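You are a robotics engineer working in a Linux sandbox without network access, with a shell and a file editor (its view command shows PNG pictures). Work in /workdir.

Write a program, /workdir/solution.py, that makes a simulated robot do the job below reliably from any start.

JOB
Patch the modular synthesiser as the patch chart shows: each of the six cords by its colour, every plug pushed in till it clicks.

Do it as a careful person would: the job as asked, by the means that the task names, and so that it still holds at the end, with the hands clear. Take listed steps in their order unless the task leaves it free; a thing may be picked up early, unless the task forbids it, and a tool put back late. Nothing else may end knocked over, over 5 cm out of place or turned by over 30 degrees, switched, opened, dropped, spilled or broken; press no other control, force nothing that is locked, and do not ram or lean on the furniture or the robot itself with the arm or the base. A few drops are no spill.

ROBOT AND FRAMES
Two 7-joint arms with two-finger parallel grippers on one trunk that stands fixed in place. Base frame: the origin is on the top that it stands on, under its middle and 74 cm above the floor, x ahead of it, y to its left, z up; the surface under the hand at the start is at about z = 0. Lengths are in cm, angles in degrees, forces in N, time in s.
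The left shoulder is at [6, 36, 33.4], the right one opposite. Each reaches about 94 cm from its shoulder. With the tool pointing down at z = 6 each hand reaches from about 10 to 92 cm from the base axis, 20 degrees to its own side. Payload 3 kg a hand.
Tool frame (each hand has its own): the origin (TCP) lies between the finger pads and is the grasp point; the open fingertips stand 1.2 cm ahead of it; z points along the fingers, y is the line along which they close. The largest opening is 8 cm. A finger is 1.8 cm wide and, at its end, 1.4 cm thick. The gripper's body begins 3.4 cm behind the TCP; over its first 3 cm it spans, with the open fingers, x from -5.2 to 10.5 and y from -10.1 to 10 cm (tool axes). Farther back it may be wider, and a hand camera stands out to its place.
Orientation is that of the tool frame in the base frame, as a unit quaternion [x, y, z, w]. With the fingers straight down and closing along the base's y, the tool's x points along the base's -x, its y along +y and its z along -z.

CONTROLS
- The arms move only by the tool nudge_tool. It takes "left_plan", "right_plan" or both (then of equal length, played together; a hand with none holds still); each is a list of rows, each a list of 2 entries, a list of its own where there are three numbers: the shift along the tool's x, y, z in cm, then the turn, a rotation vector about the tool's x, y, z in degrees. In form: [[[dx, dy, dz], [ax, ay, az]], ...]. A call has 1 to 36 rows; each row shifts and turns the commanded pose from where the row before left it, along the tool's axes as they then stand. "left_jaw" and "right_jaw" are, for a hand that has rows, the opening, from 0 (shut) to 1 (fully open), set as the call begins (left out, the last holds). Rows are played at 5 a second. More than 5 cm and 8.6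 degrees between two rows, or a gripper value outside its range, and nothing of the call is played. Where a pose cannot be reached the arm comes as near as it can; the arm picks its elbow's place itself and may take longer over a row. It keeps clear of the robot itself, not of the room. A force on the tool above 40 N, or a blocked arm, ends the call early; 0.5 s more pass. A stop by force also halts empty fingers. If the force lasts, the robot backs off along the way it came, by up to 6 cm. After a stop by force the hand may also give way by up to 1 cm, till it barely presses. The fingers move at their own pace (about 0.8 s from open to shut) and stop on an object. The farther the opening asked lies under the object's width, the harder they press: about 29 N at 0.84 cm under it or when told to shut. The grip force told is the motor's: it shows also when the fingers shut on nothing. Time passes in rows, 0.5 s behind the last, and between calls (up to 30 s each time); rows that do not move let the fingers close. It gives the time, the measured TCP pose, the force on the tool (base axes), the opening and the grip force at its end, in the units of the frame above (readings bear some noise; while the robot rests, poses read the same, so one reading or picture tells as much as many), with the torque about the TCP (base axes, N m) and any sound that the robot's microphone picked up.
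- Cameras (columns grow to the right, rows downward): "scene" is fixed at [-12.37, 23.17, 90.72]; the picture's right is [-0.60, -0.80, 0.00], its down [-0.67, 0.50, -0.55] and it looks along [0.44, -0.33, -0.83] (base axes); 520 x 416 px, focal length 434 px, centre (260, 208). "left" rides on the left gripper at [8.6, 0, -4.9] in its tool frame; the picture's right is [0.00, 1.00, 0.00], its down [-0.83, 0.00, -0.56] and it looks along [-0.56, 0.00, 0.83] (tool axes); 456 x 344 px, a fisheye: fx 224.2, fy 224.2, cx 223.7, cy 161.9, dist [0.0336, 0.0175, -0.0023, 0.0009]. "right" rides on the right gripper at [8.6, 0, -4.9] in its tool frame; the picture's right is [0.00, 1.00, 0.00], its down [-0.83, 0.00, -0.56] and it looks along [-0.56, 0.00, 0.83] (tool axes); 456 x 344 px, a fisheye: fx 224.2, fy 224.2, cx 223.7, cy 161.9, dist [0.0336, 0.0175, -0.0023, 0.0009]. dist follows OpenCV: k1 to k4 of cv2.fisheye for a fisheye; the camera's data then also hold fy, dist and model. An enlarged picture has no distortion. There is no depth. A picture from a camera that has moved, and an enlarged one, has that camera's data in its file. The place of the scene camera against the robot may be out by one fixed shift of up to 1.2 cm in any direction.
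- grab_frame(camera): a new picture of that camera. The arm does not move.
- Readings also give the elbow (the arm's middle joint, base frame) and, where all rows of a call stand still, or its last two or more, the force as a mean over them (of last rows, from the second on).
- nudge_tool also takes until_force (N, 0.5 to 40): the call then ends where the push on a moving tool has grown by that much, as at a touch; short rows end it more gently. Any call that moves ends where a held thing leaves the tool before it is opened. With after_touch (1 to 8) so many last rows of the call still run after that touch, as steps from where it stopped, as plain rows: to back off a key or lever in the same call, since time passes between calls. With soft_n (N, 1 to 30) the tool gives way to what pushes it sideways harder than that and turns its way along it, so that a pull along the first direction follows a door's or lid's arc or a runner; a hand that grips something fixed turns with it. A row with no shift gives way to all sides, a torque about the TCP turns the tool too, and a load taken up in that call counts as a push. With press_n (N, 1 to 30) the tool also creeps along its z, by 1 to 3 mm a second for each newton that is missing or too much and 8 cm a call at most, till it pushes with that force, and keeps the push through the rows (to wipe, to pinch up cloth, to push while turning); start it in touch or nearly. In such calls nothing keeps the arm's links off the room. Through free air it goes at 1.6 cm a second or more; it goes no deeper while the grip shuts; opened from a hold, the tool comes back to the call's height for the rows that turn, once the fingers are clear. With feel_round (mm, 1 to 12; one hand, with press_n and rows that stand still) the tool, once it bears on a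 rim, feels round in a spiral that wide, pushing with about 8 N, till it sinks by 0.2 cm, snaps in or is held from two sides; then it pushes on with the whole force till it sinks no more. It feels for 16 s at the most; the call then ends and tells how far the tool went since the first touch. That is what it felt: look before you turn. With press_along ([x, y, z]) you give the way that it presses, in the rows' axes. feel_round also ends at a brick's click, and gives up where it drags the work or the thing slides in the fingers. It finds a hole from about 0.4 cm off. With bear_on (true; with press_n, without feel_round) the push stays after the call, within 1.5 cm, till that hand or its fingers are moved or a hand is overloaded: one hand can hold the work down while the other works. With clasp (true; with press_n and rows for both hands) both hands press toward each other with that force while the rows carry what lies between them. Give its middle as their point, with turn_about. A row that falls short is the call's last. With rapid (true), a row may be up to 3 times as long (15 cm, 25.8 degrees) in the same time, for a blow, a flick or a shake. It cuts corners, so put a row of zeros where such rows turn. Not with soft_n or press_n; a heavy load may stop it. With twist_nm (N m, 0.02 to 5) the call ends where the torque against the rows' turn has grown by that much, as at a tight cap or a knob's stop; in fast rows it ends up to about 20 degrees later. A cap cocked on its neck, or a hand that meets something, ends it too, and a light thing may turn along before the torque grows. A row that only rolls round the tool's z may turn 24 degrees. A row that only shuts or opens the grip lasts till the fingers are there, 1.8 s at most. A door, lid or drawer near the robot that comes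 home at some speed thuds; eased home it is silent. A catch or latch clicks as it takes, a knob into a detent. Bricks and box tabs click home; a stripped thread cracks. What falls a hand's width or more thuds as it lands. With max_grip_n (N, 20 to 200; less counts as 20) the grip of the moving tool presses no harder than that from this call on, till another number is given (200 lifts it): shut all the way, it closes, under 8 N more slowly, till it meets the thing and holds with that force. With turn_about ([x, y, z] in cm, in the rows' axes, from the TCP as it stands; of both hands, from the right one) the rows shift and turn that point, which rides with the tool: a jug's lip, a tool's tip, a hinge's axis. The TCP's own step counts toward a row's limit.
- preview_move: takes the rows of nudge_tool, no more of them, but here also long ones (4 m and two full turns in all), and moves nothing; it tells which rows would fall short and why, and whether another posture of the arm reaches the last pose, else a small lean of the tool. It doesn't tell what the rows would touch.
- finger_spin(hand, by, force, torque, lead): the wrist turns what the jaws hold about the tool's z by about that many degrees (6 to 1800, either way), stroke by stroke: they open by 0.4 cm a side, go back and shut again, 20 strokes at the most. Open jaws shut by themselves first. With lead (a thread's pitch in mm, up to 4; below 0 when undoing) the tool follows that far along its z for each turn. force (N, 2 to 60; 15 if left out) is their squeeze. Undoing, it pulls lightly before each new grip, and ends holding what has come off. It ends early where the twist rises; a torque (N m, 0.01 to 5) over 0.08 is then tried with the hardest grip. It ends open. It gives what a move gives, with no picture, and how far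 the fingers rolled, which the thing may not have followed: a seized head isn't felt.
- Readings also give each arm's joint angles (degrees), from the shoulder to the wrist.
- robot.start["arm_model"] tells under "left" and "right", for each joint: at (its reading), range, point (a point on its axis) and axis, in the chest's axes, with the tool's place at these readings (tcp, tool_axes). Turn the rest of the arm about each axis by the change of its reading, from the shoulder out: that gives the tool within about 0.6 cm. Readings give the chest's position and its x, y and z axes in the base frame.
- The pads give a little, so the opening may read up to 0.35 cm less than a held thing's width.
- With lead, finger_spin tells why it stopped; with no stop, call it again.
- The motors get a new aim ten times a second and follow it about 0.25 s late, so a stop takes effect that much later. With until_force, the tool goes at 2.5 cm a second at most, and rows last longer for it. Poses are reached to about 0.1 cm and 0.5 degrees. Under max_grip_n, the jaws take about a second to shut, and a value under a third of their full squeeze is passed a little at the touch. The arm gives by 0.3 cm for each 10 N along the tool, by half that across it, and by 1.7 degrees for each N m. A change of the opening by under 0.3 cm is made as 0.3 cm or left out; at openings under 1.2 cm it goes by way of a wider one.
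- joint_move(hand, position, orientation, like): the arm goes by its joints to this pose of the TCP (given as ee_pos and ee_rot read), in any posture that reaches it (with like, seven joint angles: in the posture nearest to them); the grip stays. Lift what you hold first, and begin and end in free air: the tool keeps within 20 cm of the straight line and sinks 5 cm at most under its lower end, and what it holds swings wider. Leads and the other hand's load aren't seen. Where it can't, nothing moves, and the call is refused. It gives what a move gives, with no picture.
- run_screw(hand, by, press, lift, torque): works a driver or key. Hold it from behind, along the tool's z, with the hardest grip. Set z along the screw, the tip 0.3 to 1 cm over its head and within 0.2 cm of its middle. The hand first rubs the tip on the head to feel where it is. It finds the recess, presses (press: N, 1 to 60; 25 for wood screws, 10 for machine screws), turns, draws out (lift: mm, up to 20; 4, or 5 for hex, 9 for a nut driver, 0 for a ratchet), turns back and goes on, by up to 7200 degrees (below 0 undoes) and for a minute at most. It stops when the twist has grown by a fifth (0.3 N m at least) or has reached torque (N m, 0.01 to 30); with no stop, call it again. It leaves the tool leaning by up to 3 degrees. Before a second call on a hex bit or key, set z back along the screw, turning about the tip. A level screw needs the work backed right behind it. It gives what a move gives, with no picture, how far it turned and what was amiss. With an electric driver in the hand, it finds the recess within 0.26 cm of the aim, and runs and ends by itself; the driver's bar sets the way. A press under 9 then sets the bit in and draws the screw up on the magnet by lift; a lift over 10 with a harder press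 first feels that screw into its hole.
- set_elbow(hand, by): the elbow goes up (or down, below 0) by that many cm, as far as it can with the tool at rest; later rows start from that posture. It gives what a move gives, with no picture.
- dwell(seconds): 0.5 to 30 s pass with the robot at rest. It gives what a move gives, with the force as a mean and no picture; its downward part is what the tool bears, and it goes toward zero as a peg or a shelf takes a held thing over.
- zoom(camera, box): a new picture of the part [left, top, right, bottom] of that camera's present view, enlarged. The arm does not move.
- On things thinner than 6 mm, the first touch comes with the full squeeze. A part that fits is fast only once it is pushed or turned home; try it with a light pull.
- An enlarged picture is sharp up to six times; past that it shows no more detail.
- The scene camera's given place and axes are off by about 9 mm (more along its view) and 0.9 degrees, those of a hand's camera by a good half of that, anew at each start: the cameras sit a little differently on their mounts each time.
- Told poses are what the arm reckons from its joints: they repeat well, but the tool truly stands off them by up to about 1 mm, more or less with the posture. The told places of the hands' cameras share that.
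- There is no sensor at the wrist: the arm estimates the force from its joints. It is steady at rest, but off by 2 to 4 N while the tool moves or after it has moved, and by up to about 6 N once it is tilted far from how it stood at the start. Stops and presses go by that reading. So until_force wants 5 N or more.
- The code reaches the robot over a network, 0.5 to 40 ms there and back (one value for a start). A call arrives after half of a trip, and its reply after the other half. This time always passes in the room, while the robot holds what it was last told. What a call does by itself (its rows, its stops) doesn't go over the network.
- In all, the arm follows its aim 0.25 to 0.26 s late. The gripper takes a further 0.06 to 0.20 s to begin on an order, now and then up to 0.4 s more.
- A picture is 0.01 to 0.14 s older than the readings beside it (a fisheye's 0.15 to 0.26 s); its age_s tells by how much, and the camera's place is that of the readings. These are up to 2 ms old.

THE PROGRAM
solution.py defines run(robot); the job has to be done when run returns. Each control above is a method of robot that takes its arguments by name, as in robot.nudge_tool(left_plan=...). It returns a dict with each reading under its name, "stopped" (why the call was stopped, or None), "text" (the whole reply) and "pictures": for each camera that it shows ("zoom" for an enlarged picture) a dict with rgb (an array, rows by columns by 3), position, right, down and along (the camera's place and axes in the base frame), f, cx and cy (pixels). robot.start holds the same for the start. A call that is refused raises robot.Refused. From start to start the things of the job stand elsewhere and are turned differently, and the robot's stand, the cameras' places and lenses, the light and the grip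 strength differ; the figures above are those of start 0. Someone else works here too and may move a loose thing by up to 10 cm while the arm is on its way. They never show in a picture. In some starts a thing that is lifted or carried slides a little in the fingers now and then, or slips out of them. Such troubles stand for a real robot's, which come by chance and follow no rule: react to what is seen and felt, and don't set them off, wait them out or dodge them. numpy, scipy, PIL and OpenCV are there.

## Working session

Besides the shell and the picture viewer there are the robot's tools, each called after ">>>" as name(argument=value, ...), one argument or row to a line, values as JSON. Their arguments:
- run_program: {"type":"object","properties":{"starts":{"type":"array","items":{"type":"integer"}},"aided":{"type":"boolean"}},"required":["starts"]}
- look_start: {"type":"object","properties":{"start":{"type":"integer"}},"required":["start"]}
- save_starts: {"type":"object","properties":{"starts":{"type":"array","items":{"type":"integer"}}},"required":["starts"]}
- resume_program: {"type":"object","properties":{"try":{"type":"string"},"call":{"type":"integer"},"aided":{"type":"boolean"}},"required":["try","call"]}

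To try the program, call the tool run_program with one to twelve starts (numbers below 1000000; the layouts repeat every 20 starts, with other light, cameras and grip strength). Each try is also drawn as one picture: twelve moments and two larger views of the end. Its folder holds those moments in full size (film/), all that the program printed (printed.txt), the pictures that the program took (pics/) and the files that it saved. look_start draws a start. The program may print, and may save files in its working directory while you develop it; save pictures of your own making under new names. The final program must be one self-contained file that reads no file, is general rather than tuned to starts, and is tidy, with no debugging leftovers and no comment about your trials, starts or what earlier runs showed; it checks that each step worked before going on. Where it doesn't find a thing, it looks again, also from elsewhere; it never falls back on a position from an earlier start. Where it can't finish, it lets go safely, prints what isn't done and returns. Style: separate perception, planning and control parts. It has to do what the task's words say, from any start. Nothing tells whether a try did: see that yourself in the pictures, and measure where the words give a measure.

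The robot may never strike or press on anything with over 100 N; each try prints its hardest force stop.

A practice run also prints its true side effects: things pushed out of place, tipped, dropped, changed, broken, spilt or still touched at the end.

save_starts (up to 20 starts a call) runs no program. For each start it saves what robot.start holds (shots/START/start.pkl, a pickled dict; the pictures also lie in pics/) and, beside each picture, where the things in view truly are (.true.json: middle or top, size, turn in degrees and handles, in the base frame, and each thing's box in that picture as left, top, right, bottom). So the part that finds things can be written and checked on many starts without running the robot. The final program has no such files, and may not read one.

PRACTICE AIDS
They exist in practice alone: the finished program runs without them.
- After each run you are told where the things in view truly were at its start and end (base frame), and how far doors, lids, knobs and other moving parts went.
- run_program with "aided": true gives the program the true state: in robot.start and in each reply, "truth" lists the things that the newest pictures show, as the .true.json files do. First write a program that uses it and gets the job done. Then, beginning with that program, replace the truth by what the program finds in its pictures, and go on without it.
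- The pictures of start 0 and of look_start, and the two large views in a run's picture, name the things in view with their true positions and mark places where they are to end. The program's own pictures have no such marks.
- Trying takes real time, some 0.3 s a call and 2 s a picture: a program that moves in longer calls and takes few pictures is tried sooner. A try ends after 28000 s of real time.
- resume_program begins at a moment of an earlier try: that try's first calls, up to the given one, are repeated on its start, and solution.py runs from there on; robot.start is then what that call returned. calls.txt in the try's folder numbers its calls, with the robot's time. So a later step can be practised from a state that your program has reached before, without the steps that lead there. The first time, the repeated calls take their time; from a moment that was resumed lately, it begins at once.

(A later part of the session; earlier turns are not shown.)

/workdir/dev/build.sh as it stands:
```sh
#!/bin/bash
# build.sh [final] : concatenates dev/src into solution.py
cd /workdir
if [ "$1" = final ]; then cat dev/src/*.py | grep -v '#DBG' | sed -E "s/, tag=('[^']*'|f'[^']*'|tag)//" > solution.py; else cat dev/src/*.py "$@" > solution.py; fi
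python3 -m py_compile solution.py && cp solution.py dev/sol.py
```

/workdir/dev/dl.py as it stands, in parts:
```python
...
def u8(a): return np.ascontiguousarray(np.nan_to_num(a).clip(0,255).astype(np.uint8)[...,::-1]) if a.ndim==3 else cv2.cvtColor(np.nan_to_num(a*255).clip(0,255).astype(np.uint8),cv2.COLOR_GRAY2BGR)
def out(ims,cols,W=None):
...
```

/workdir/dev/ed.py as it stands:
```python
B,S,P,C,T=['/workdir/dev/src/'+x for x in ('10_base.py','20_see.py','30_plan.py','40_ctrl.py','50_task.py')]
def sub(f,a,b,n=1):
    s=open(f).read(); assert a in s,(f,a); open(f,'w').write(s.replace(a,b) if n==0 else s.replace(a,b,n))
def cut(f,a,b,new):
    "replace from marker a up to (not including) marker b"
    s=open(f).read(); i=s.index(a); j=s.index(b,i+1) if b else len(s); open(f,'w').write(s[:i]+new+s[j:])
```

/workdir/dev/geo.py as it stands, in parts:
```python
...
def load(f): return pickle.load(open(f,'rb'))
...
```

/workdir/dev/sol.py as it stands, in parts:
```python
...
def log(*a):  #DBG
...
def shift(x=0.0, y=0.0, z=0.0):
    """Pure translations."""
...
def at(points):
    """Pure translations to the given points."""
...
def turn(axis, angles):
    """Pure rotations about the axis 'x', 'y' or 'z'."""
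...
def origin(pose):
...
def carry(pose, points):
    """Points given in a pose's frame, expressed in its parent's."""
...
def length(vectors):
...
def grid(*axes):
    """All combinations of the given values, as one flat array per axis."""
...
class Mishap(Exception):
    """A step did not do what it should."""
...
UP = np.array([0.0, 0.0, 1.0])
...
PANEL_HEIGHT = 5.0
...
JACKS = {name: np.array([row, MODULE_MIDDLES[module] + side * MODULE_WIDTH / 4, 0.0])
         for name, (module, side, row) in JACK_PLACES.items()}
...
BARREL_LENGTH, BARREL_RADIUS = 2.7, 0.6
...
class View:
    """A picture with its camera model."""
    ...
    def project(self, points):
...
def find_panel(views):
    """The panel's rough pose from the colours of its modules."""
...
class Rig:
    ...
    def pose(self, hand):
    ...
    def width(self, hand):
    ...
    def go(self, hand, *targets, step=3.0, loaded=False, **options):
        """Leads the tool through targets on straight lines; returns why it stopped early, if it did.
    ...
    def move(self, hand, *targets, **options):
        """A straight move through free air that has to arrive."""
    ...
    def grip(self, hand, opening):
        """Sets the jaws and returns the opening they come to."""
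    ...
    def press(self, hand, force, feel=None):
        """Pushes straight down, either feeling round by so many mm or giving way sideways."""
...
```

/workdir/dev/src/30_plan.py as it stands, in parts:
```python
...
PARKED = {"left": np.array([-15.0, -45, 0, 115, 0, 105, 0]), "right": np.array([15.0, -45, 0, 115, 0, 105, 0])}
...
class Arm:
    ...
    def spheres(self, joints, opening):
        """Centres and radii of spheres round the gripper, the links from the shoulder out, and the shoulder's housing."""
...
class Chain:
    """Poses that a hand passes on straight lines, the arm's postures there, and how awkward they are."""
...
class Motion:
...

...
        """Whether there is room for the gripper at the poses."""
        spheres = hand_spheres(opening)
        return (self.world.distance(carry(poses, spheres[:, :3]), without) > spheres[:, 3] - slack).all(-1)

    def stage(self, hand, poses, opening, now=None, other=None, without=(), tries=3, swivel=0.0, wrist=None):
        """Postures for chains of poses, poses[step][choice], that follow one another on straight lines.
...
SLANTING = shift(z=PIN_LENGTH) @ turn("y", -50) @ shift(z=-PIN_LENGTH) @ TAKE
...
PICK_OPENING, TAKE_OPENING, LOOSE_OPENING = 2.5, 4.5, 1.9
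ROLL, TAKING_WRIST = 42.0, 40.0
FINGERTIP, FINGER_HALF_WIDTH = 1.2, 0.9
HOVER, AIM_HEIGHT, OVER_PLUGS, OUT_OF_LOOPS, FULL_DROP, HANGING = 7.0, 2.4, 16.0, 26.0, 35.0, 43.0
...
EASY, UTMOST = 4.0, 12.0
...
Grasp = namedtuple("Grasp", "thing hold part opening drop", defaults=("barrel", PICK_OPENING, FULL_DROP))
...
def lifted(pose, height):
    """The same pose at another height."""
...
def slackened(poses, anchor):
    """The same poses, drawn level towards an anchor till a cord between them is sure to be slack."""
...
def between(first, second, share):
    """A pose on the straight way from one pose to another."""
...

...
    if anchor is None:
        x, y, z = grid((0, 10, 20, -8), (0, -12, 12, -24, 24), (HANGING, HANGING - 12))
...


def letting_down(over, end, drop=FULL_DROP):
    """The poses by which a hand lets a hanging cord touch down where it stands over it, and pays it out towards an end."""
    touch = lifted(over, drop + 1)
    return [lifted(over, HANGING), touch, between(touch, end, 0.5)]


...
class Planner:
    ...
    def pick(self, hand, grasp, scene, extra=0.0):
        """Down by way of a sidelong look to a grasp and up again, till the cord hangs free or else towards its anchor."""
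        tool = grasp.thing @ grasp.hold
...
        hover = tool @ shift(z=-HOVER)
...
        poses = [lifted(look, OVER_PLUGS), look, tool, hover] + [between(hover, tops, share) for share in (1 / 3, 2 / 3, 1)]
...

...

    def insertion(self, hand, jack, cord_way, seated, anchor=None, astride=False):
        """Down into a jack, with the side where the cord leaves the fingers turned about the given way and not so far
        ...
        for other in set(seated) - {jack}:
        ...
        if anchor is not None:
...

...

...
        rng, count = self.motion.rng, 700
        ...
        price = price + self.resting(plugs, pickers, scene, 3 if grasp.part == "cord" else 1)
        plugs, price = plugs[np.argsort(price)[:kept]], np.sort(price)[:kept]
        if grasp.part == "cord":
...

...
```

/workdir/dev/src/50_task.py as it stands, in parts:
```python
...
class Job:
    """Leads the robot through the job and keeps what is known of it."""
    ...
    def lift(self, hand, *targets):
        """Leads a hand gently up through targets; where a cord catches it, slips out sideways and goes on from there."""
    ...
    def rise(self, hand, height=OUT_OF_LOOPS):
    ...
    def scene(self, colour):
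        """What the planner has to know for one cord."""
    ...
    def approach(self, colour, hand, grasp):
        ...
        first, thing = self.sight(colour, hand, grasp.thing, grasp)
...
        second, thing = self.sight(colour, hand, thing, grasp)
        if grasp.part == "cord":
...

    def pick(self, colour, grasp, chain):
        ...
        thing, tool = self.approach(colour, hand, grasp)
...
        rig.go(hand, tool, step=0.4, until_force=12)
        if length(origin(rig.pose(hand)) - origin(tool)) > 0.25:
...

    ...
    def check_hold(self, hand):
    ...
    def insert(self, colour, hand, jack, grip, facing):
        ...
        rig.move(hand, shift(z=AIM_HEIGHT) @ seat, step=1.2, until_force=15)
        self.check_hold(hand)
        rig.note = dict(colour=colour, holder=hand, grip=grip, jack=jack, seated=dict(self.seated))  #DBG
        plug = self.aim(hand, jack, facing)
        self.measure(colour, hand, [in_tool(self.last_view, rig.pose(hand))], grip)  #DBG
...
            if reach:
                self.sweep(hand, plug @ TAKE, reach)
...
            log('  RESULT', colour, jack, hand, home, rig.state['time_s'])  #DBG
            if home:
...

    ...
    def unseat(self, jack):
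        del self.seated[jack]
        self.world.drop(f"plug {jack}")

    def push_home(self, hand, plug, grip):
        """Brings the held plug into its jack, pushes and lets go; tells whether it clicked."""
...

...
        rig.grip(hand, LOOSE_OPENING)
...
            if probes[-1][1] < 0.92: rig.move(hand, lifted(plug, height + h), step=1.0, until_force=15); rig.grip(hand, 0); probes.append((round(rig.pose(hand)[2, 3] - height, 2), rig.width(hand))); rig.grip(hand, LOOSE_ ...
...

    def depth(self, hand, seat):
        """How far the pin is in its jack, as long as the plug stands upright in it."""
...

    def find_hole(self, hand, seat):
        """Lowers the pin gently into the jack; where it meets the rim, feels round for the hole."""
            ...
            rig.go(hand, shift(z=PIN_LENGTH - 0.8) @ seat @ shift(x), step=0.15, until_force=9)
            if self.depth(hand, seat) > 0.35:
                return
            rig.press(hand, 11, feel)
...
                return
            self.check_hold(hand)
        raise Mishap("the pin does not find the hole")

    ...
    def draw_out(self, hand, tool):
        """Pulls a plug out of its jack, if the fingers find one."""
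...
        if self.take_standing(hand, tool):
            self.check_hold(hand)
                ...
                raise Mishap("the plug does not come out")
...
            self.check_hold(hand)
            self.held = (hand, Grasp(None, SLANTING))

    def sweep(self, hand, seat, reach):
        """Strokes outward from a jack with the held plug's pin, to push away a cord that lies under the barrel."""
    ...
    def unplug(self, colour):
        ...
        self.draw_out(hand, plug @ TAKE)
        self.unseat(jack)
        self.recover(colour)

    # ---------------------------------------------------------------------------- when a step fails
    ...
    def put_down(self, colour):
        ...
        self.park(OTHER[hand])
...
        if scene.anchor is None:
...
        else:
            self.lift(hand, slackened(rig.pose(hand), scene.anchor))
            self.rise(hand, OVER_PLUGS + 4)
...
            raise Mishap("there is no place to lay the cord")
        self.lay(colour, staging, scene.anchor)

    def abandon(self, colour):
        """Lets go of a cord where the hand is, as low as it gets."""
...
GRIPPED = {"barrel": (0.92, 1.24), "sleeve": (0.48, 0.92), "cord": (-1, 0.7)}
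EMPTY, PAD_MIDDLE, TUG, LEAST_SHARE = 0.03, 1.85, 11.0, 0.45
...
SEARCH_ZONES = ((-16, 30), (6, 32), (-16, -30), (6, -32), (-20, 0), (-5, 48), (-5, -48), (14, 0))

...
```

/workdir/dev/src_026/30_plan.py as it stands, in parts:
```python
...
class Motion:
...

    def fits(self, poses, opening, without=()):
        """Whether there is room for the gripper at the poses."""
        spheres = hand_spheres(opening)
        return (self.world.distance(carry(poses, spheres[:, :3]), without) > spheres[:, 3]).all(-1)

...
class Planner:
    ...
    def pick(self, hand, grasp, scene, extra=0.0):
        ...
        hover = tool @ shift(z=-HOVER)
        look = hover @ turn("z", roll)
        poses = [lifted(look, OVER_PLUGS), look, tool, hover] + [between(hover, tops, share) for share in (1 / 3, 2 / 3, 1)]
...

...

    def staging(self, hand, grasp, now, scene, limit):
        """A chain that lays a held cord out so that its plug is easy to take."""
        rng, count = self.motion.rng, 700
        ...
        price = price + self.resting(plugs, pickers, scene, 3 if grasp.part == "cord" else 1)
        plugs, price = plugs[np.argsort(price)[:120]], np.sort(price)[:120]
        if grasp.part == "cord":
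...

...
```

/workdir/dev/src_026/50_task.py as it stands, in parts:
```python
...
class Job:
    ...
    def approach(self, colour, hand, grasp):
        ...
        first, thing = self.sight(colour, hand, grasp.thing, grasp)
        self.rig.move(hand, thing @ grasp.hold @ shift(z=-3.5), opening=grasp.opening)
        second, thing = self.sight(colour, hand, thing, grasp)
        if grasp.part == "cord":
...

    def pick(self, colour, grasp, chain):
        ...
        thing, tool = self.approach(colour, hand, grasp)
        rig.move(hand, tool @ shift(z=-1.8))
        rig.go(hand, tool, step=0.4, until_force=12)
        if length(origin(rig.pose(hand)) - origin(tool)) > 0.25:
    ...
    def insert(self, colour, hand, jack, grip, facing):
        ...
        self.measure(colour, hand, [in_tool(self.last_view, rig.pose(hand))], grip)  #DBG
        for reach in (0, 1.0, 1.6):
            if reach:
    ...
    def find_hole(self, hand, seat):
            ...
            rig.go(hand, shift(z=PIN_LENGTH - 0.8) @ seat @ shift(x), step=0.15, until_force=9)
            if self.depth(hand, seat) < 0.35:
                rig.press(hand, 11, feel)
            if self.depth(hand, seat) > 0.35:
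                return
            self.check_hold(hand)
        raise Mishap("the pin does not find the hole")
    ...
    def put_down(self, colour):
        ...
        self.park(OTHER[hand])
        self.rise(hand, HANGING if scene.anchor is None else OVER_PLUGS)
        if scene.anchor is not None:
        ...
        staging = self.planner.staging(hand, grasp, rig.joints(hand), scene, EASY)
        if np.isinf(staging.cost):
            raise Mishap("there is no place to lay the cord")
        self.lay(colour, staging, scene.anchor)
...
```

```bash
cd /workdir/dev; cat > e27.py <<'E'
from ed import *
# planned hoisting
cut(P,'        tool = grasp.thing @ grasp.hold\n        if scene.anchor is None:','        hover = tool @ shift(z=-HOVER)','''        tool = grasp.thing @ grasp.hold
        tops, price = (np.repeat(values, 2, 0) for values in ways_up(tool, scene.anchor))
''')
sub(P,'look = hover @ turn("z", roll)','look = hover @ turn("z", np.resize((-ROLL, ROLL), len(tops)))')
sub(P,'def letting_down(over','''def ways_up(start, anchor):
    """Poses above a start at which a held cord hangs free, or else is slack towards its anchor; and their costs."""
    if anchor is None:
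        x, y, z = grid((0, 10, 20, -8), (0, -12, 12, -24, 24), (HANGING, HANGING - 12))
        return shift(x, y) @ lifted(start, z), np.hypot(x, y) / 20 + (HANGING - z) / 6
    share, z = grid((0.2, 0.4, 0.6), (24, 18))
    return at((anchor - origin(start)) * [1, 1, 0] * share[:, None]) @ lifted(start, z), share + (24 - z) / 8


def letting_down(over''')
sub(P,'    def insertion(self, hand, jack','''    def hoisting(self, hand, start, now):
        """Up from where a hand stands, in the posture it has, till the cord that it holds hangs free."""
        tops, price = ways_up(start, None)
        poses = [between(start, tops, share) for share in (0.1, 0.4, 0.7, 1)]
        joints, costs = self.motion.stage(hand, poses, PICK_OPENING, now, PARKED, tries=1, swivel=now[2])
        return Chain(hand, poses, joints, np.where(np.abs(joints[0] - now).max(1) < 40, costs + price, np.inf))

    def insertion(self, hand, jack''')
cut(T,'        self.rise(hand, HANGING if scene.anchor is None else OVER_PLUGS)','        if np.isinf(staging.cost):','''        self.rise(hand, OVER_PLUGS)
        if scene.anchor is None:
            hoisting = self.planner.hoisting(hand, rig.pose(hand), rig.joints(hand))
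            log('   hoist', round(hoisting.cost, 1), origin(hoisting.poses[-1]))  #DBG
            self.lift(hand, hoisting.poses[-1] if np.isfinite(hoisting.cost) else lifted(rig.pose(hand), OUT_OF_LOOPS))
        else:
            self.lift(hand, slackened(rig.pose(hand), scene.anchor))
            self.rise(hand, OVER_PLUGS + 4)
        stagings = (self.planner.staging(hand, grasp, rig.joints(hand), scene, EASY, kept) for kept in (120, 700))
        staging = next((staging for staging in stagings if np.isfinite(staging.cost)), None)
''')
sub(T,'''        if np.isinf(staging.cost):
            raise Mishap("there is no place''','''        if staging is None:
            raise Mishap("there is no place''')
sub(P,'''    def staging(self, hand, grasp, now, scene, limit):
        """A chain that lays a held cord out so that its plug is easy to take."""''','''    def staging(self, hand, grasp, now, scene, limit, kept=120):
        """A chain that lays a held cord out at one of so many places where its plug is easiest to take."""''')
sub(P,'plugs[np.argsort(price)[:120]], np.sort(price)[:120]','plugs[np.argsort(price)[:kept]], np.sort(price)[:kept]')
# guarded approach
sub(P,'''    def fits(self, poses, opening, without=()):
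        """Whether there is room for the gripper at the poses."""''','''    def fits(self, poses, opening, without=(), slack=0.0):
        """Whether there is room for the gripper at the poses."""''')
sub(P,'without) > spheres[:, 3]).all(-1)','without) > spheres[:, 3] - slack).all(-1)')
sub(T,'''        self.rig.move(hand, thing @ grasp.hold @ shift(z=-3.5), opening=grasp.opening)
''','''        above = thing @ grasp.hold @ shift(z=-3.5)
        if not self.motion.fits(above, grasp.opening, ("table",), 0.3):
            raise Mishap("there is no room for the hand where it lies")
        near_things = not self.motion.fits(above, grasp.opening, ("table",), -2.0)
        self.rig.move(hand, above, opening=grasp.opening, **(dict(until_force=15) if near_things else {}))
''')
sub(T,"        rig.move(hand, tool @ shift(z=-1.8))\n","        rig.move(hand, tool @ shift(z=-1.8), step=0.9)\n")
# hole
sub(T,'''            if self.depth(hand, seat) < 0.35:
                rig.press(hand, 11, feel)
            if self.depth(hand, seat) > 0.35:
                return
''','''            if self.depth(hand, seat) > 0.35:
                return
            rig.press(hand, 11, feel)
            if self.depth(hand, seat) > 0.5:
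                return
''')
# gauge
sub(T,'''            home = self.push_home(hand, plug, grip)
''','''            home = self.push_home(hand, plug, grip) and (reach == SWEEPS[-1] or not self.stands_proud(hand, plug))
''')
sub(T,'for reach in (0, 1.0, 1.6):','for reach in SWEEPS:')
sub(T,'SEARCH_ZONES = (','SWEEPS = (0, 1.0, 1.6)\nSEARCH_ZONES = (')
sub(T,'''    def depth(self, hand, seat):''','''    def stands_proud(self, hand, plug):
        """Whether the fingertips catch a plug's barrel at a height which it would not reach if it were at home."""
        rig, height = self.rig, PANEL_HEIGHT + BARREL_LENGTH + FINGERTIP
        rig.move(hand, lifted(plug, height + 0.2), step=1.0, until_force=15)
        caught = rig.grip(hand, 0) > GRIPPED["barrel"][0] and rig.pose(hand)[2, 3] > height + 0.12
        probes = [(round(rig.pose(hand)[2, 3] - height, 2), rig.width(hand))]  #DBG
        rig.grip(hand, LOOSE_OPENING)
        for h in (0.03, -0.14):  #DBG
            if probes[-1][1] < 0.92: rig.move(hand, lifted(plug, height + h), step=1.0, until_force=15); rig.grip(hand, 0); probes.append((round(rig.pose(hand)[2, 3] - height, 2), rig.width(hand))); rig.grip(hand, LOOSE_OPENING)  #DBG
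        log('  GAUGE', hand, caught, round(plug[2, 3], 2), [(float(a), b) for a, b in probes])  #DBG
        return caught

    def depth(self, hand, seat):''')
sub(T,'''        del self.seated[jack]
        self.pulled += 1
''','''        del self.seated[jack]
''')
sub(T,'''        """Pulls a plug out of its jack, if the fingers find one."""
        rig = self.rig
''','''        """Pulls a plug out of its jack, if the fingers find one."""
        rig, pops = self.rig, self.rig.pops
''')
sub(T,'''            self.check_hold(hand)
            self.held = (hand, Grasp(None, SLANTING))

    def sweep''','''            self.pulled += rig.pops - pops
            self.check_hold(hand)
            self.held = (hand, Grasp(None, SLANTING))

    def sweep''')
sub(T,'''            self.unseat(jack)
        self.rise(hand)''','''            self.unseat(jack)
            self.pulled += 1
        self.rise(hand)''')
E
python3 e27.py && ./build.sh && cat t2.py | head -120; sed -n 1,140p mock.py | cut -c1-220
```

```text
import sys;sys.path.insert(0,'/workdir/dev')
import os,sol,mock,time,json,glob,pickle,numpy as np,traceback
from sol import *
VERB=int(sys.argv[1])
def lg(*a):
    s=' '.join(map(str,a))
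    if VERB>1 and not s.startswith('   shot') or VERB==1 and not s.startswith(('   t=','   shot','  p','  h','  o','  aim','  known','  RES','   holes')): print(s)
    if s.startswith('   NOWAY') and os.environ.get('STOP'): print(s); pickle.dump((job.world.boxes,a,n),open('/workdir/tmp/noway.pkl','wb')); sys.exit()
sol.log=lg
L=pickle.load(open('/workdir/dev/layouts.pkl','rb'))
def truth(n):
    P={c:[] for c in CORD_COLOURS}; panel=L[n][0]
    for f in glob.glob(f'/workdir/shots/{n}/pics/*.true.json'):
        t=json.load(open(f)); T=t['things'] if isinstance(t,dict) else t
        for x in T:
            if x['name'].endswith('patch plug'):
                c=x['name'].split()[0]; p=np.array(x['centre']); a=np.radians(x['yaw']+90); d=np.array([np.cos(a),np.sin(a),0])
                if d@(origin(panel)-p)*0+d[1]*(origin(panel)[1]-p[1])<0: d=-d
                q=frame(p+1.4*d,d,UP)
                if all(length(origin(q)-origin(o))>1 for o in P[c]): P[c].append(q)
    return P
PATCH={'red':['KEYS PITCH','OSCILLATOR PITCH'],'yellow':['KEYS GATE','ENVELOPE GATE'],'blue':['OSCILLATOR TRIANGLE','FILTER INPUT'],'green':['WOBBLE SINE','FILTER SWEEP'],'orange':['FILTER OUT','AMPLIFIER INPUT'],'purple':['ENVELOPE OUT','AMPLIFIER LEVEL']}
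for n in map(int,sys.argv[2:]):
    panel,chart=L[n]; P=truth(n); R=mock.Mock(sol,n); cur={}
    for c,(x,y) in dict(red=(-18,27),yellow=(-5,28),blue=(9,29),green=(-16,-27),orange=(-6,-28),purple=(7,-27)).items():
        if not P[c]: P[c]=[frame(carry(panel,(x+d,y,-4.4)),(0,-np.sign(y),0),UP) for d in (-2,2)]
    sol.find_panel=lambda v:panel; sol.find_chart=lambda v:chart; sol.calibrate=lambda v,p:(np.eye(4),p)
    sol.refine_chart=lambda v,c:(c,1); sol.read_chart=lambda v,c:PATCH; sol.tint=lambda v,c:c
    sol.find_plugs=lambda v,c,pts:[p for p in P[c] if len(pts) and length(pts-origin(p)).min()<1.5]
    sol.fit_plug=lambda v,c,p,*a,**k:(p,1.); sol.refine_panel=lambda v,p,j,t:(p,True)
    sol.cord_under_fingers=lambda *a:False; sol.pickle=type('x',(),dict(dump=staticmethod(lambda *a:0)))
    def U(p): # U-shaped cord behind a pair of plugs
        a=p[0]; b=p[1] if len(p)>1 else a@shift(y=4*(1 if (a@shift(y=4))[0,3]<a[0,3] else -1))
        C=[lifted(q@shift(z=-z),.2) for q in (a,b) for z in np.arange(6,17,1.5)]
        return C+[lifted(between(a,b,.5)@shift(z=-18.5)@turn('x',90),.2)]
    C={c:U(P[c]) for c in P}
    sol.find_cord=lambda v,c,pts:[p for p in C[c] if len(pts) and length(pts-origin(p)).min()<1]
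    def lfc(v,c,pts):
        A=lambda l:np.reshape(l,(-1,4,4)); pl=sol.find_plugs(v,c,pts); pc=sol.find_cord(v,c,pts)
        bl=[p@shift(y=y,z=-z) for p in pl for z in np.arange(.3,2.5,.3) for y in (-.3,.3)]
        return Seen(A(pl),A(pc),A(bl+[p@shift(z=z) for p in pc for z in (-.5,0,.5)]),A(bl))
    sol.look_for_cord=lfc; sol.inspect_jack=lambda *a:(1,False)
    job=Job(R); costs=[]
    job.report=lambda w,m:(last.__setitem__(0,f'{w}: {m}'),VERB and print('MISHAP',w,m))
    def pk(colour,grasp,chain):
        R.held=dict(cord=.3,sleeve=.6,barrel=1.08)[grasp.part]; return Job.pick(job,colour,grasp,chain)
    rng=np.random.default_rng(n); SC=float(os.environ.get('SC',0))
    def ho(colour,plan,grip):
        costs.append(f'{plan.pick.hand[0]}{plan.pick.cost:.0f}/{plan.insertion.cost:.0f}/{plan.cost:.0f}'); R.held=1.08
        if plan.landing is None: P[colour][:]=[]
        return Job.hand_over(job,colour,plan,grip)
    def ld(colour,plan,scene,idle):
        C[colour]=[]; R.held=1.08; bias=np.r_[rng.normal(0,SC,2),0]
        def low(chain):
            Job.lower(job,chain); P[colour][:]=[at(bias+origin(chain.poses[0])-origin(plan.offer.poses[0]))@plan.landing@turn('x',rng.normal(0,7*SC))]
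            if chain is not plan.offer: costs.append('R')
        def le(*a):
            r=Job.loose_end(job,*a)
            if r is None: costs.append('blind')
            return r if r is None else np.reshape(r,(-1,4,4))
        job.lower=low; job.loose_end=le
        try: Job.land(job,colour,plan,scene,idle)
        finally: del job.lower
    job.land=ld; sol.search_plug=lambda *a:[]; sol.search_plug.last=0
    def lay(colour,st,anchor):
        hand,grasp=job.held
        costs.append(f"({hand[0]}{grasp.part[0]}{np.degrees(np.arcsin(abs(grasp.hold[2,1])))/30:.0f}:{st.cost:.0f})")
        Job.lay(job,colour,st,anchor); R.held=1.08
        a,b=origin(st.poses[0]),origin(st.poses[-1]); q=st.poses[-1]@squared_up(inverse(grasp.hold))
        P[colour][:]=[frame(np.r_[a[:2],.6],(a-b)*[1,1,0],UP) if grasp.part=='cord' else q]; C[colour]=[]
    def rec(colour): costs.append('['+''.join(w[0] for w in last[0].split()[3:])+']'); last[0]=''; Job.recover(job,colour)
    def unp(colour): costs.append('UNPLUG'); Job.unplug(job,colour)
    last=['']; sol.print=lambda s:last.__setitem__(0,s)
    job.lay=lay; job.hand_over=ho; job.pick=pk; job.recover=rec; job.unplug=unp; R.held=1.08
    t=time.time()
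    try:
        job.survey()
        for c in job.order():
            job.connect(c,6); costs.append('|')
        job.inspect(); job.withdraw()
    except Mishap as e: print('survey',e)
    print(n,origin(panel)[1].round(),' '.join(costs),job.undone(),'sim',round(R.t),'cpu',round(time.time()-t),flush=True)
import pickle,numpy as np,copy
from scipy.spatial.transform import Rotation
class Refused(Exception): pass
class Mock:
    Refused=Refused
    def __init__(s,sol,n):
        s.sol=sol; s.start=pickle.load(open(f'/workdir/shots/{n}/start.pkl','rb')); st=s.start
        s.arms={h:sol.Arm(st['arm_model'][h],np.array(st['chest position']),np.random.default_rng(0)) for h in sol.HANDS}
        s.q={h:np.array(st[h+'_joint angles']) for h in sol.HANDS}; s.w={h:8. for h in sol.HANDS}; s.t=0; s.calls=0
    def T(s,h): return s.arms[h].forward(s.q[h][None])[0][0]
    def reply(s,stopped=None,text=''):
        r=dict(stopped=stopped,text=text,time_s=round(s.t,1),pictures={}); s.calls+=1
        for h in s.q:
            T=s.T(h); r[h+'_ee_pos']=list(T[:3,3]); r[h+'_ee_rot']=list(Rotation.from_matrix(T[:3,:3]).as_quat()); r[h+'_joint angles']=list(s.q[h]); r[h+'_width']=s.w[h]; r[h+'_force']=[0,0,0]; r[h+'_grip_force']=0
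        return r
    def nudge_tool(s,**k):
        for h in s.q:
            if h+'_plan' not in k: continue
            rows=k[h+'_plan']; assert 1<=len(rows)<=36
            if h+'_jaw' in k: s.w[h]=max(k[h+'_jaw']*8,getattr(s,'held',1.07))
            T=s.T(h)
            for d,a in rows:
                assert np.linalg.norm(d)<=5 and np.linalg.norm(a)<=8.6
                T=T@s.sol.at(d)@s.sol.spin(a); s.q[h]=s.arms[h].solve(T[None],s.q[h][None],5)[0][0]; s.t+=.2
        s.t+=.5
        return s.reply(text='heard: snap' if k.get('press_n',0)>15 else '')
    def joint_move(s,hand,position,orientation,like):
        T=s.sol.at(position); T[:3,:3]=Rotation.from_quat(orientation).as_matrix()
        q,ok=s.arms[hand].solve(T[None],np.array([like]),4)
        if not ok[0]: raise Refused('ik')
        s.t+=1+np.abs(q[0]-s.q[hand]).max()/50; s.q[hand]=q[0]; return s.reply()
    def dwell(s,seconds): s.t+=seconds; return s.reply()
    def grab_frame(s,camera): return dict(pictures={camera:s.start['pictures'][camera]})
    def zoom(s,camera,box): return dict(pictures={'zoom':s.start['pictures'][camera]})
```

```bash
cd /workdir/dev; python3 - <<'E'
from ed import sub
sub('/workdir/dev/t2.py',"    last=['']; sol.print","""    def sp(hand,plug):
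        R.held=.62 if rng.random()>.03 else 1.08; r=Job.stands_proud(job,hand,plug); R.held=1.08
        if r: costs.append('PROUD')
        return r
    def fh(hand,seat):
        if rng.random()<float(os.environ.get('KEEL',0)):
            job.rig.go(hand,shift(z=1)@seat); raise Mishap('the plug keels over')
        Job.find_hole(job,hand,seat)
    def ab(colour): costs.append('ABANDON'); Job.abandon(job,colour)
    job.stands_proud=sp; job.find_hole=fh; job.abandon=ab
    last=['']; sol.print""")
E
cd ../tmp/m; (KEEL=0.3 SC=3 timeout 560 python3 ../../dev/t2.py 0 1 8 3 5 7 9 > a.txt 2>&1 &  KEEL=0.3 SC=3 timeout 560 python3 ../../dev/t2.py 0 18 2 4 6 10 11 > b.txt 2>&1; wait); cat a.txt b.txt | cut -c1-700
```

```text
1 -16.0 (rc0:6) r1/0/12 (rb1:5) r2/0/5 | (rb0:2) r0/1/13 (rb0:7) (rb0:6) (rb0:5) r7/1/10 | (rc1:4) r0/0/3 r1/0/3 [tpko] (lb0:2) r1/0/3 | (rb0:1) r2/0/4 r2/0/5 [tpko] (lb0:1) r2/0/5 [tpko] (lb0:1) r2/0/4 | (rb1:2) r1/0/6 r1/2/6 [tpko] (lb0:1) r1/2/6 | r4/4/15 r2/0/8 | [] sim 1843 cpu 52
8 -16.0 (rc0:2) R r1/0/3 r1/0/3 | (lb1:8) r4/0/6 [tpko] (lb0:2) r1/0/4 r2/0/4 | (rc0:4) r1/0/4 r2/0/4 [tpko] (lb0:1) r1/0/3 [tpko] (lb0:1) r2/0/4 | (rc0:4) R r1/0/4 [tpko] (lb0:2) r1/0/3 r3/0/5 | (lb0:2) r1/0/2 [tpko] (lb0:1) r1/0/2 r2/0/5 [tpko] (lb0:1) r1/0/4 | r2/0/5 r2/0/4 | [] sim 1978 cpu 54
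3 -19.0 (rc0:1) R r0/0/5 [tpko] (lb0:1) R r1/0/5 [tpko] (lb0:2) r1/0/4 r1/0/3 | (rb0:2) r0/0/2 [tpko] (lb0:2) R r2/0/4 r2/0/4 | l4/0/7 r1/0/2 | R r1/0/3 r1/0/3 | r1/0/3 r3/0/5 | r2/0/4 [tpko] (lb0:1) r3/0/5 [tpko] (lb0:0) r1/0/3 r2/0/4 [tpko] (lb0:14) (ls0:9) (rb1:1) | ['purple'] sim 1904 cpu 58
5 -18.0 (rc0:2) r0/0/7 [tpko] (lb0:5) R r3/0/11 [tpko] (lb0:2) R r1/0/8 (rb0:2) r2/0/5 | (rb0:2) r1/0/6 (rb0:3) r2/0/5 | r1/0/3 r1/0/3 [tpko] (lb0:1) r1/0/3 PROUD | r2/0/3 r1/0/3 | (lb0:1) R r1/0/3 r1/0/3 [tpko] (lb0:1) r1/0/3 [tpko] (lb0:1) r1/0/3 | r2/0/5 r2/0/4 | [] sim 1896 cpu 42
7 -6.0 (lc0:8) l1/2/4 [tpko] (rb0:3) r1/0/2 r1/0/3 | (lb0:7) r5/0/8 (rb0:1) r2/0/4 | (rb2:3) R r1/1/5 r1/0/3 [tpko] (lb0:1) r1/0/4 | r2/1/4 r1/0/3 [tpko] (lb0:1) r1/0/4 [tpko] (lb0:1) r1/0/3 | (rb0:2) r3/0/5 [tpko] (lb0:3) r2/0/4 r1/0/3 | r2/0/5 r2/0/4 [tpko] (lb0:2) r2/0/3 | [] sim 1898 cpu 50
9 -16.0 (rc0:3) R r1/0/2 r1/0/3 | (rc0:1) R r1/0/3 [tpko] (lb0:3) R r2/0/4 r1/0/3 | (rb0:3) r1/0/3 r2/0/3 | r2/0/3 r2/0/4 | r2/0/4 [tpko] (lb0:2) r3/0/5 r2/0/5 | r2/0/5 r1/0/3 [tpko] (lb0:2) r1/0/3 | [] sim 1646 cpu 40
18 -5.0 (rc0:9) r3/0/6 [tpko] (lb0:11) (lb0:4) R l1/2/6 r1/0/3 | (lb0:4) r3/0/6 [tpko] (lb0:4) r3/0/6 r1/0/3 | (rb1:4) r3/0/5 l1/0/2 | (rs0:5) r2/2/6 r1/0/5 | r2/0/4 [tpko] (lb0:2) r2/0/4 r1/0/3 [tpko] (lb0:1) r1/0/4 [tpko] (lb0:1) r2/0/4 [tpko] (lb0:2) r1/0/3 [tpko] (lb0:2) | r2/0/5 r4/0/5 [tpko] (lb0:2) r1/0/3 | ['blue'] sim 2026 cpu 51
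2 13.0 (lb0:4) R l1/0/7 l1/0/3 [tpko] (rb0:1) l2/0/4 [tpko] (rb0:4) l2/0/4 [tpko] (rb0:2) l4/0/6 | (lb0:2) l3/1/7 l3/0/5 | (lc0:5) l1/1/6 l2/0/3 | (lb0:2) l2/2/8 [tpko] (rb0:2) l2/2/9 l3/0/4 | (lb1:1) l2/1/7 l2/0/5 | r2/0/4 l1/0/3 [tpko] (rb0:1) l1/0/3 [tpko] (rb0:1) l1/0/4 | [] sim 1948 cpu 51
4 -17.0 (rc0:5) r1/0/8 [tpko] (lb0:4) r4/0/11 [tpko] (lb0:3) r2/0/10 r2/0/4 | (rb2:1) R r1/0/5 r1/0/4 | r2/0/5 r3/0/5 | r2/0/3 r1/0/3 | r2/0/4 [tpko] (lb0:1) r2/0/4 [tpko] (lb0:2) r1/0/3 r2/0/4 | (rb0:1) r1/0/4 r1/0/3 | [] sim 1719 cpu 44
6 -5.0 (rc1:8) r2/0/12 (lb1:3) r1/0/4 | (lb0:2) r1/0/11 [tpko] (lb0:6) r1/0/11 (rb1:3) r2/0/5 [tpko] (lb0:6) r4/0/5 [tpko] (lb0:2) | (rb0:4) R r1/0/3 [tpko] (lb0:6) r4/0/6 [tpko] (lb0:7) r2/0/4 r1/2/4 | (rb0:9) l3/0/5 [tpko] (rb0:3) r2/2/6 r1/0/3 | (rb0:1) R r0/0/3 PROUD r1/0/4 | (lb1:1) R r1/0/5 l3/0/5 | ['orange'] sim 2071 cpu 68
10 -16.0 (lb1:2) R r1/0/8 r2/0/4 | (rb0:2) r0/0/6 r1/0/3 | (lb2:2) r1/0/4 [tpko] (lb0:3) r2/0/6 r1/0/3 | r2/0/3 r2/0/4 [tpko] (lb0:1) r1/0/4 | (lb1:2) r1/0/3 [tpko] (lb0:1) r2/0/4 r2/0/4 [tpko] (lb0:1) r2/0/4 | r2/0/4 [tpko] (lb0:1) r1/0/4 r1/0/2 | [] sim 1836 cpu 46
11 -12.0 (rc1:3) r0/0/2 [tpko] (lb0:5) r1/0/2 [tpko] (lb0:4) R r3/0/5 r1/0/3 [tpko] (lb0:1) r1/0/3 | (ls1:8) r3/0/5 r1/0/4 | (rb2:3) R r1/0/5 r1/0/3 | r3/0/6 [tpko] (lb0:7) r1/0/3 [tpko] (lb0:5) r3/0/5 r2/0/4 | r1/0/3 r1/0/3 [tpko] (lb0:1) r2/0/4 [tpko] (lb0:1) r1/0/4 | r2/0/5 [tpko] (lb0:2) r1/0/4 [tpko] (lb0:2) r1/0/4 PROUD r1/0/4 [tpko] (lb0:2) r1/0/4 [tpko] (lb0:2) r1/0/4 [tpko] (lb0:3) | ['purple'] sim 2378 cpu 57
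```

```bash
cd /workdir; ls runs/026_start108 | grep -v '^v[0-9]'; ls runs/026_start108/pics | tail -5; ls runs/026_start108/film; cat runs/026_start108/printed.txt | tail -5; cat dev/t19.py; cat dev/seq.py; du -sh runs; df -h /workdir | tail -1
```

```text
calls.txt
film
film.png
log.txt
pics
printed.txt
solution.py
982_zoom.png
991_zoom.json
991_zoom.png
995_zoom.json
995_zoom.png
00_0s.png
01_49s.png
02_124s.png
03_209s.png
04_339s.png
05_528s.png
06_867s.png
07_1087s.png
08_1340s.png
09_1661s.png
10_2052s.png
11_2500s.png
All six cords are patched.
from dl import *
# z history of seated plugs from truth in saved views
for st in sys.argv[2:]:
    hist={}
    for f in sorted(glob.glob(f'/workdir/runs/{sys.argv[1]}_start{st}/v*.pkl')):
        r=rec(f); t=r['truth']; T=(t['things'] if isinstance(t,dict) else t) or []
        for x in T:
            c=x['centre']
            if x['name'].endswith('patch plug') and 6<c[2]<6.9 and x.get('tilt',0)<8:
                h=hist.setdefault((x['name'][:3],round(c[0]),round(c[1])),[]); v=round(c[2],2)
                if not h or abs(h[-1][1]-v)>.025: h.append((f.split('/')[-1][1:4],v))
    print(st,{k:h for k,h in hist.items() if len(h)>1 or h[0][1]>6.28}, sorted(h[-1][1] for h in hist.values()))
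import re,glob,sys,numpy as np
for d in sorted(glob.glob('/workdir/runs/%s_*'%sys.argv[1]),key=lambda d:int(d.split('start')[-1])):
    if len(sys.argv)>2 and d.split('start')[-1] not in sys.argv[2:]: continue
    out=[];picks={};tries=[]
    for l in open(d+'/log.txt'):
        s=l.split()
        if not s: continue
        if s[0]=='plan': picks[s[1]]=float(s[3]); cur=s[1]
        if s[0]=='try': tries.append((cur,float(s[s.index('landing')+1]),float(s[s.index('insertion')+1]),float(s[s.index('handover')+1])))
        if s[0]=='PLAN':
            t=min((t for t in tries if t[0]==s[3]),key=lambda t:abs(sum(t[1:])+picks[s[3]]-float(s[2])))
            out.append(f"{s[1][0]}{s[3][0].upper()}{picks[s[3]]:.0f}"+(f"/{t[1]:.0f}/{t[2]:.0f}" if t[1]>5 or t[2]>2 else '')); tries=[]
        if s[0]=='restage': i=s.index('costs'); rs=f"({s[1][0].upper()}{s[2][0]+re.sub('[a-z]','',s[2]).replace('0','',s[2][-2].isalpha())}{float(s[i+2]):.0f}/{float(s[i+3]):.0f})"
        if s[0]=='RESTAGE': out.append(rs)
        if s[0]=='MISHAP': out.append('!'+''.join(w[0] for w in (s[4:9] if s[1]=='The' else s[1:8])))
        if s[0]=='REFUSED' and out and out[-1]!='R': out.append('R')
        if s[0]=='TUG': out.append('T')
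        if s[0]=='UNPLUG': out.append('UNP')
        if s[0]=='RESULT': out[-1]+='+' if 'True' in s else '-'
        if s[0]=='CHECK': out.append('CHECK%s%s'%(min(map(float,re.findall(r'\d\.\d+',l))),l[l.index('}')+2:].strip().replace('set()','')))
        m=re.search(r'limit at (\d+) N',l)
        if m and s[0].startswith('t='): out.append(f'<{m.group(1)}N>')
        m=re.search(r"heard: ([^']*)",l)
        if m and m.group(1)!='snap': out.append('~'+m.group(1))
    print(d.split('start')[-1],' '.join(out).replace('!idnlw','!~'))
8.2G	runs
/dev/vda        252G  9.7G   72G  12% /
```

```bash
cd /workdir/dev; cat runs 2>/dev/null; cat ../runs/026_start108/pics/995_zoom.json | head -c 600; echo; ls ../runs/026_start108/pics | sort -n | head -12 | tr '\n' ' '; cat > t34.py <<'E'
# crops of the purple plugs in the last four enlarged pictures (works for final builds)
from dl import *
import json
sol.log=lambda *a:0
def pic(f):
    j=json.load(open(f[:-4]+'.json')); j['rgb']=cv2.imread(f)[...,::-1].copy(); return View(j)
ims=[]
for d in sorted(glob.glob('/workdir/runs/%s_*'%sys.argv[1]),key=lambda d:int(d.split('start')[-1])):
    if len(sys.argv)>2 and d.split('start')[-1] not in sys.argv[2:]: continue
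    fs=sorted(glob.glob(d+'/pics/*.png'),key=lambda f:int(os.path.basename(f).split('_')[0]))
    wide=[f for f in fs if f.endswith(('left.png','right.png')) and not os.path.basename(f).startswith('000')][:2]
    panel=find_panel([pic(f) for f in wide]); V=[pic(f) for f in [f for f in fs if 'zoom' in f][-4:]]
    for jack,vs in (('ENVELOPE OUT',V[:2]),('AMPLIFIER LEVEL',V[2:])):
        for v in vs:
            p=carry(panel,JACKS[jack])+1.2*UP; c=v.project(p); z=100/(3.6*v.focal[0]/length(p-v.eye))
            o=cv2.warpAffine(u8(v.rgb.astype(float)),np.array([[z,0,100-z*c[0]],[0,z,100-z*c[1]]]),(200,200),flags=cv2.INTER_CUBIC)
            cv2.putText(o,d.split('start')[-1]+' '+jack[:3],(2,12),0,.45,(255,255,255),1); ims.append(o)
out(ims,8)
E
python3 t34.py 026
```

```text
{"position": [25.63, -41.65, 14.99], "right": [0.643, 0.6889, 0.3346], "down": [0.6721, -0.717, 0.1847], "along": [0.3672, 0.1062, -0.9241], "f": 650.2, "cx": 250.2, "cy": 200.8, "age_s": 0.196}
000_left.json 000_left.png 000_right.json 000_right.png 000_scene.json 000_scene.png 007_left.json 007_left.png 008_right.json 008_right.png 009_zoom.json 009_zoom.png 
```

View /workdir/tmp/a.png

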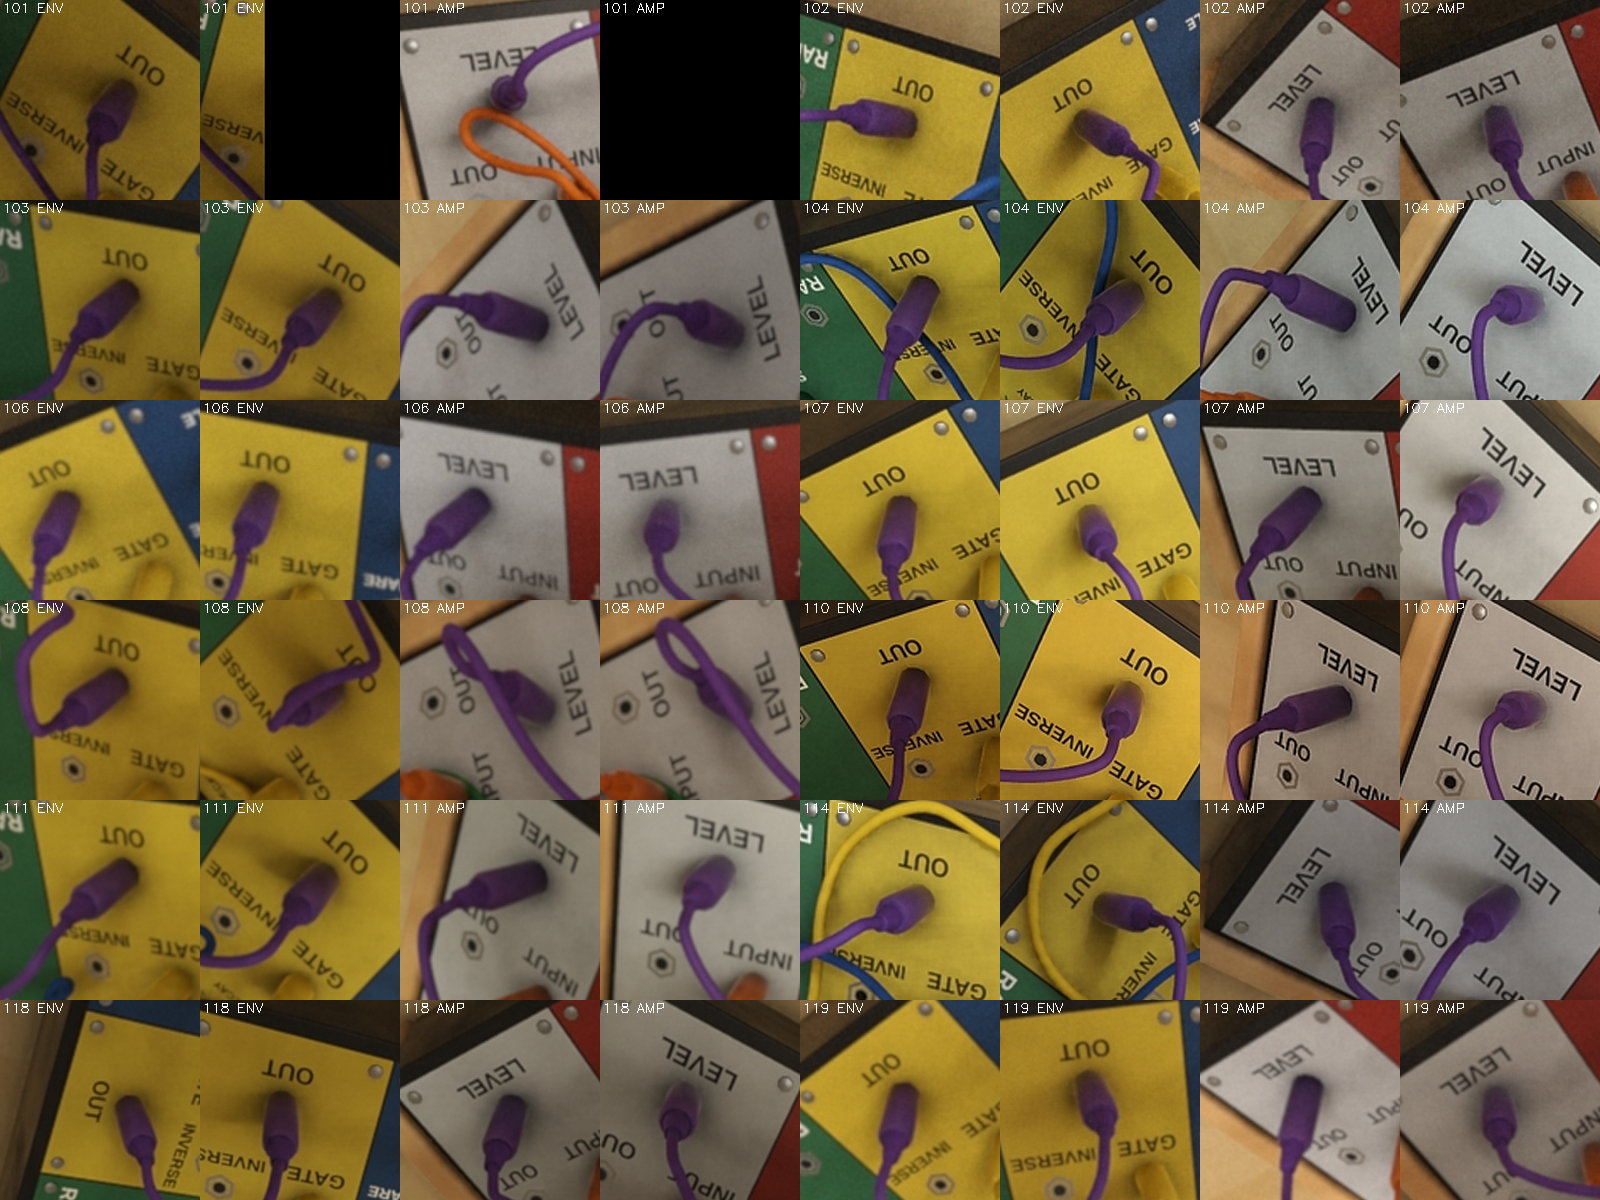

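```bash
cd /workdir; dev/build.sh; rm -rf dev/src_027; cp -r dev/src dev/src_027
```

```text
(no output)
```

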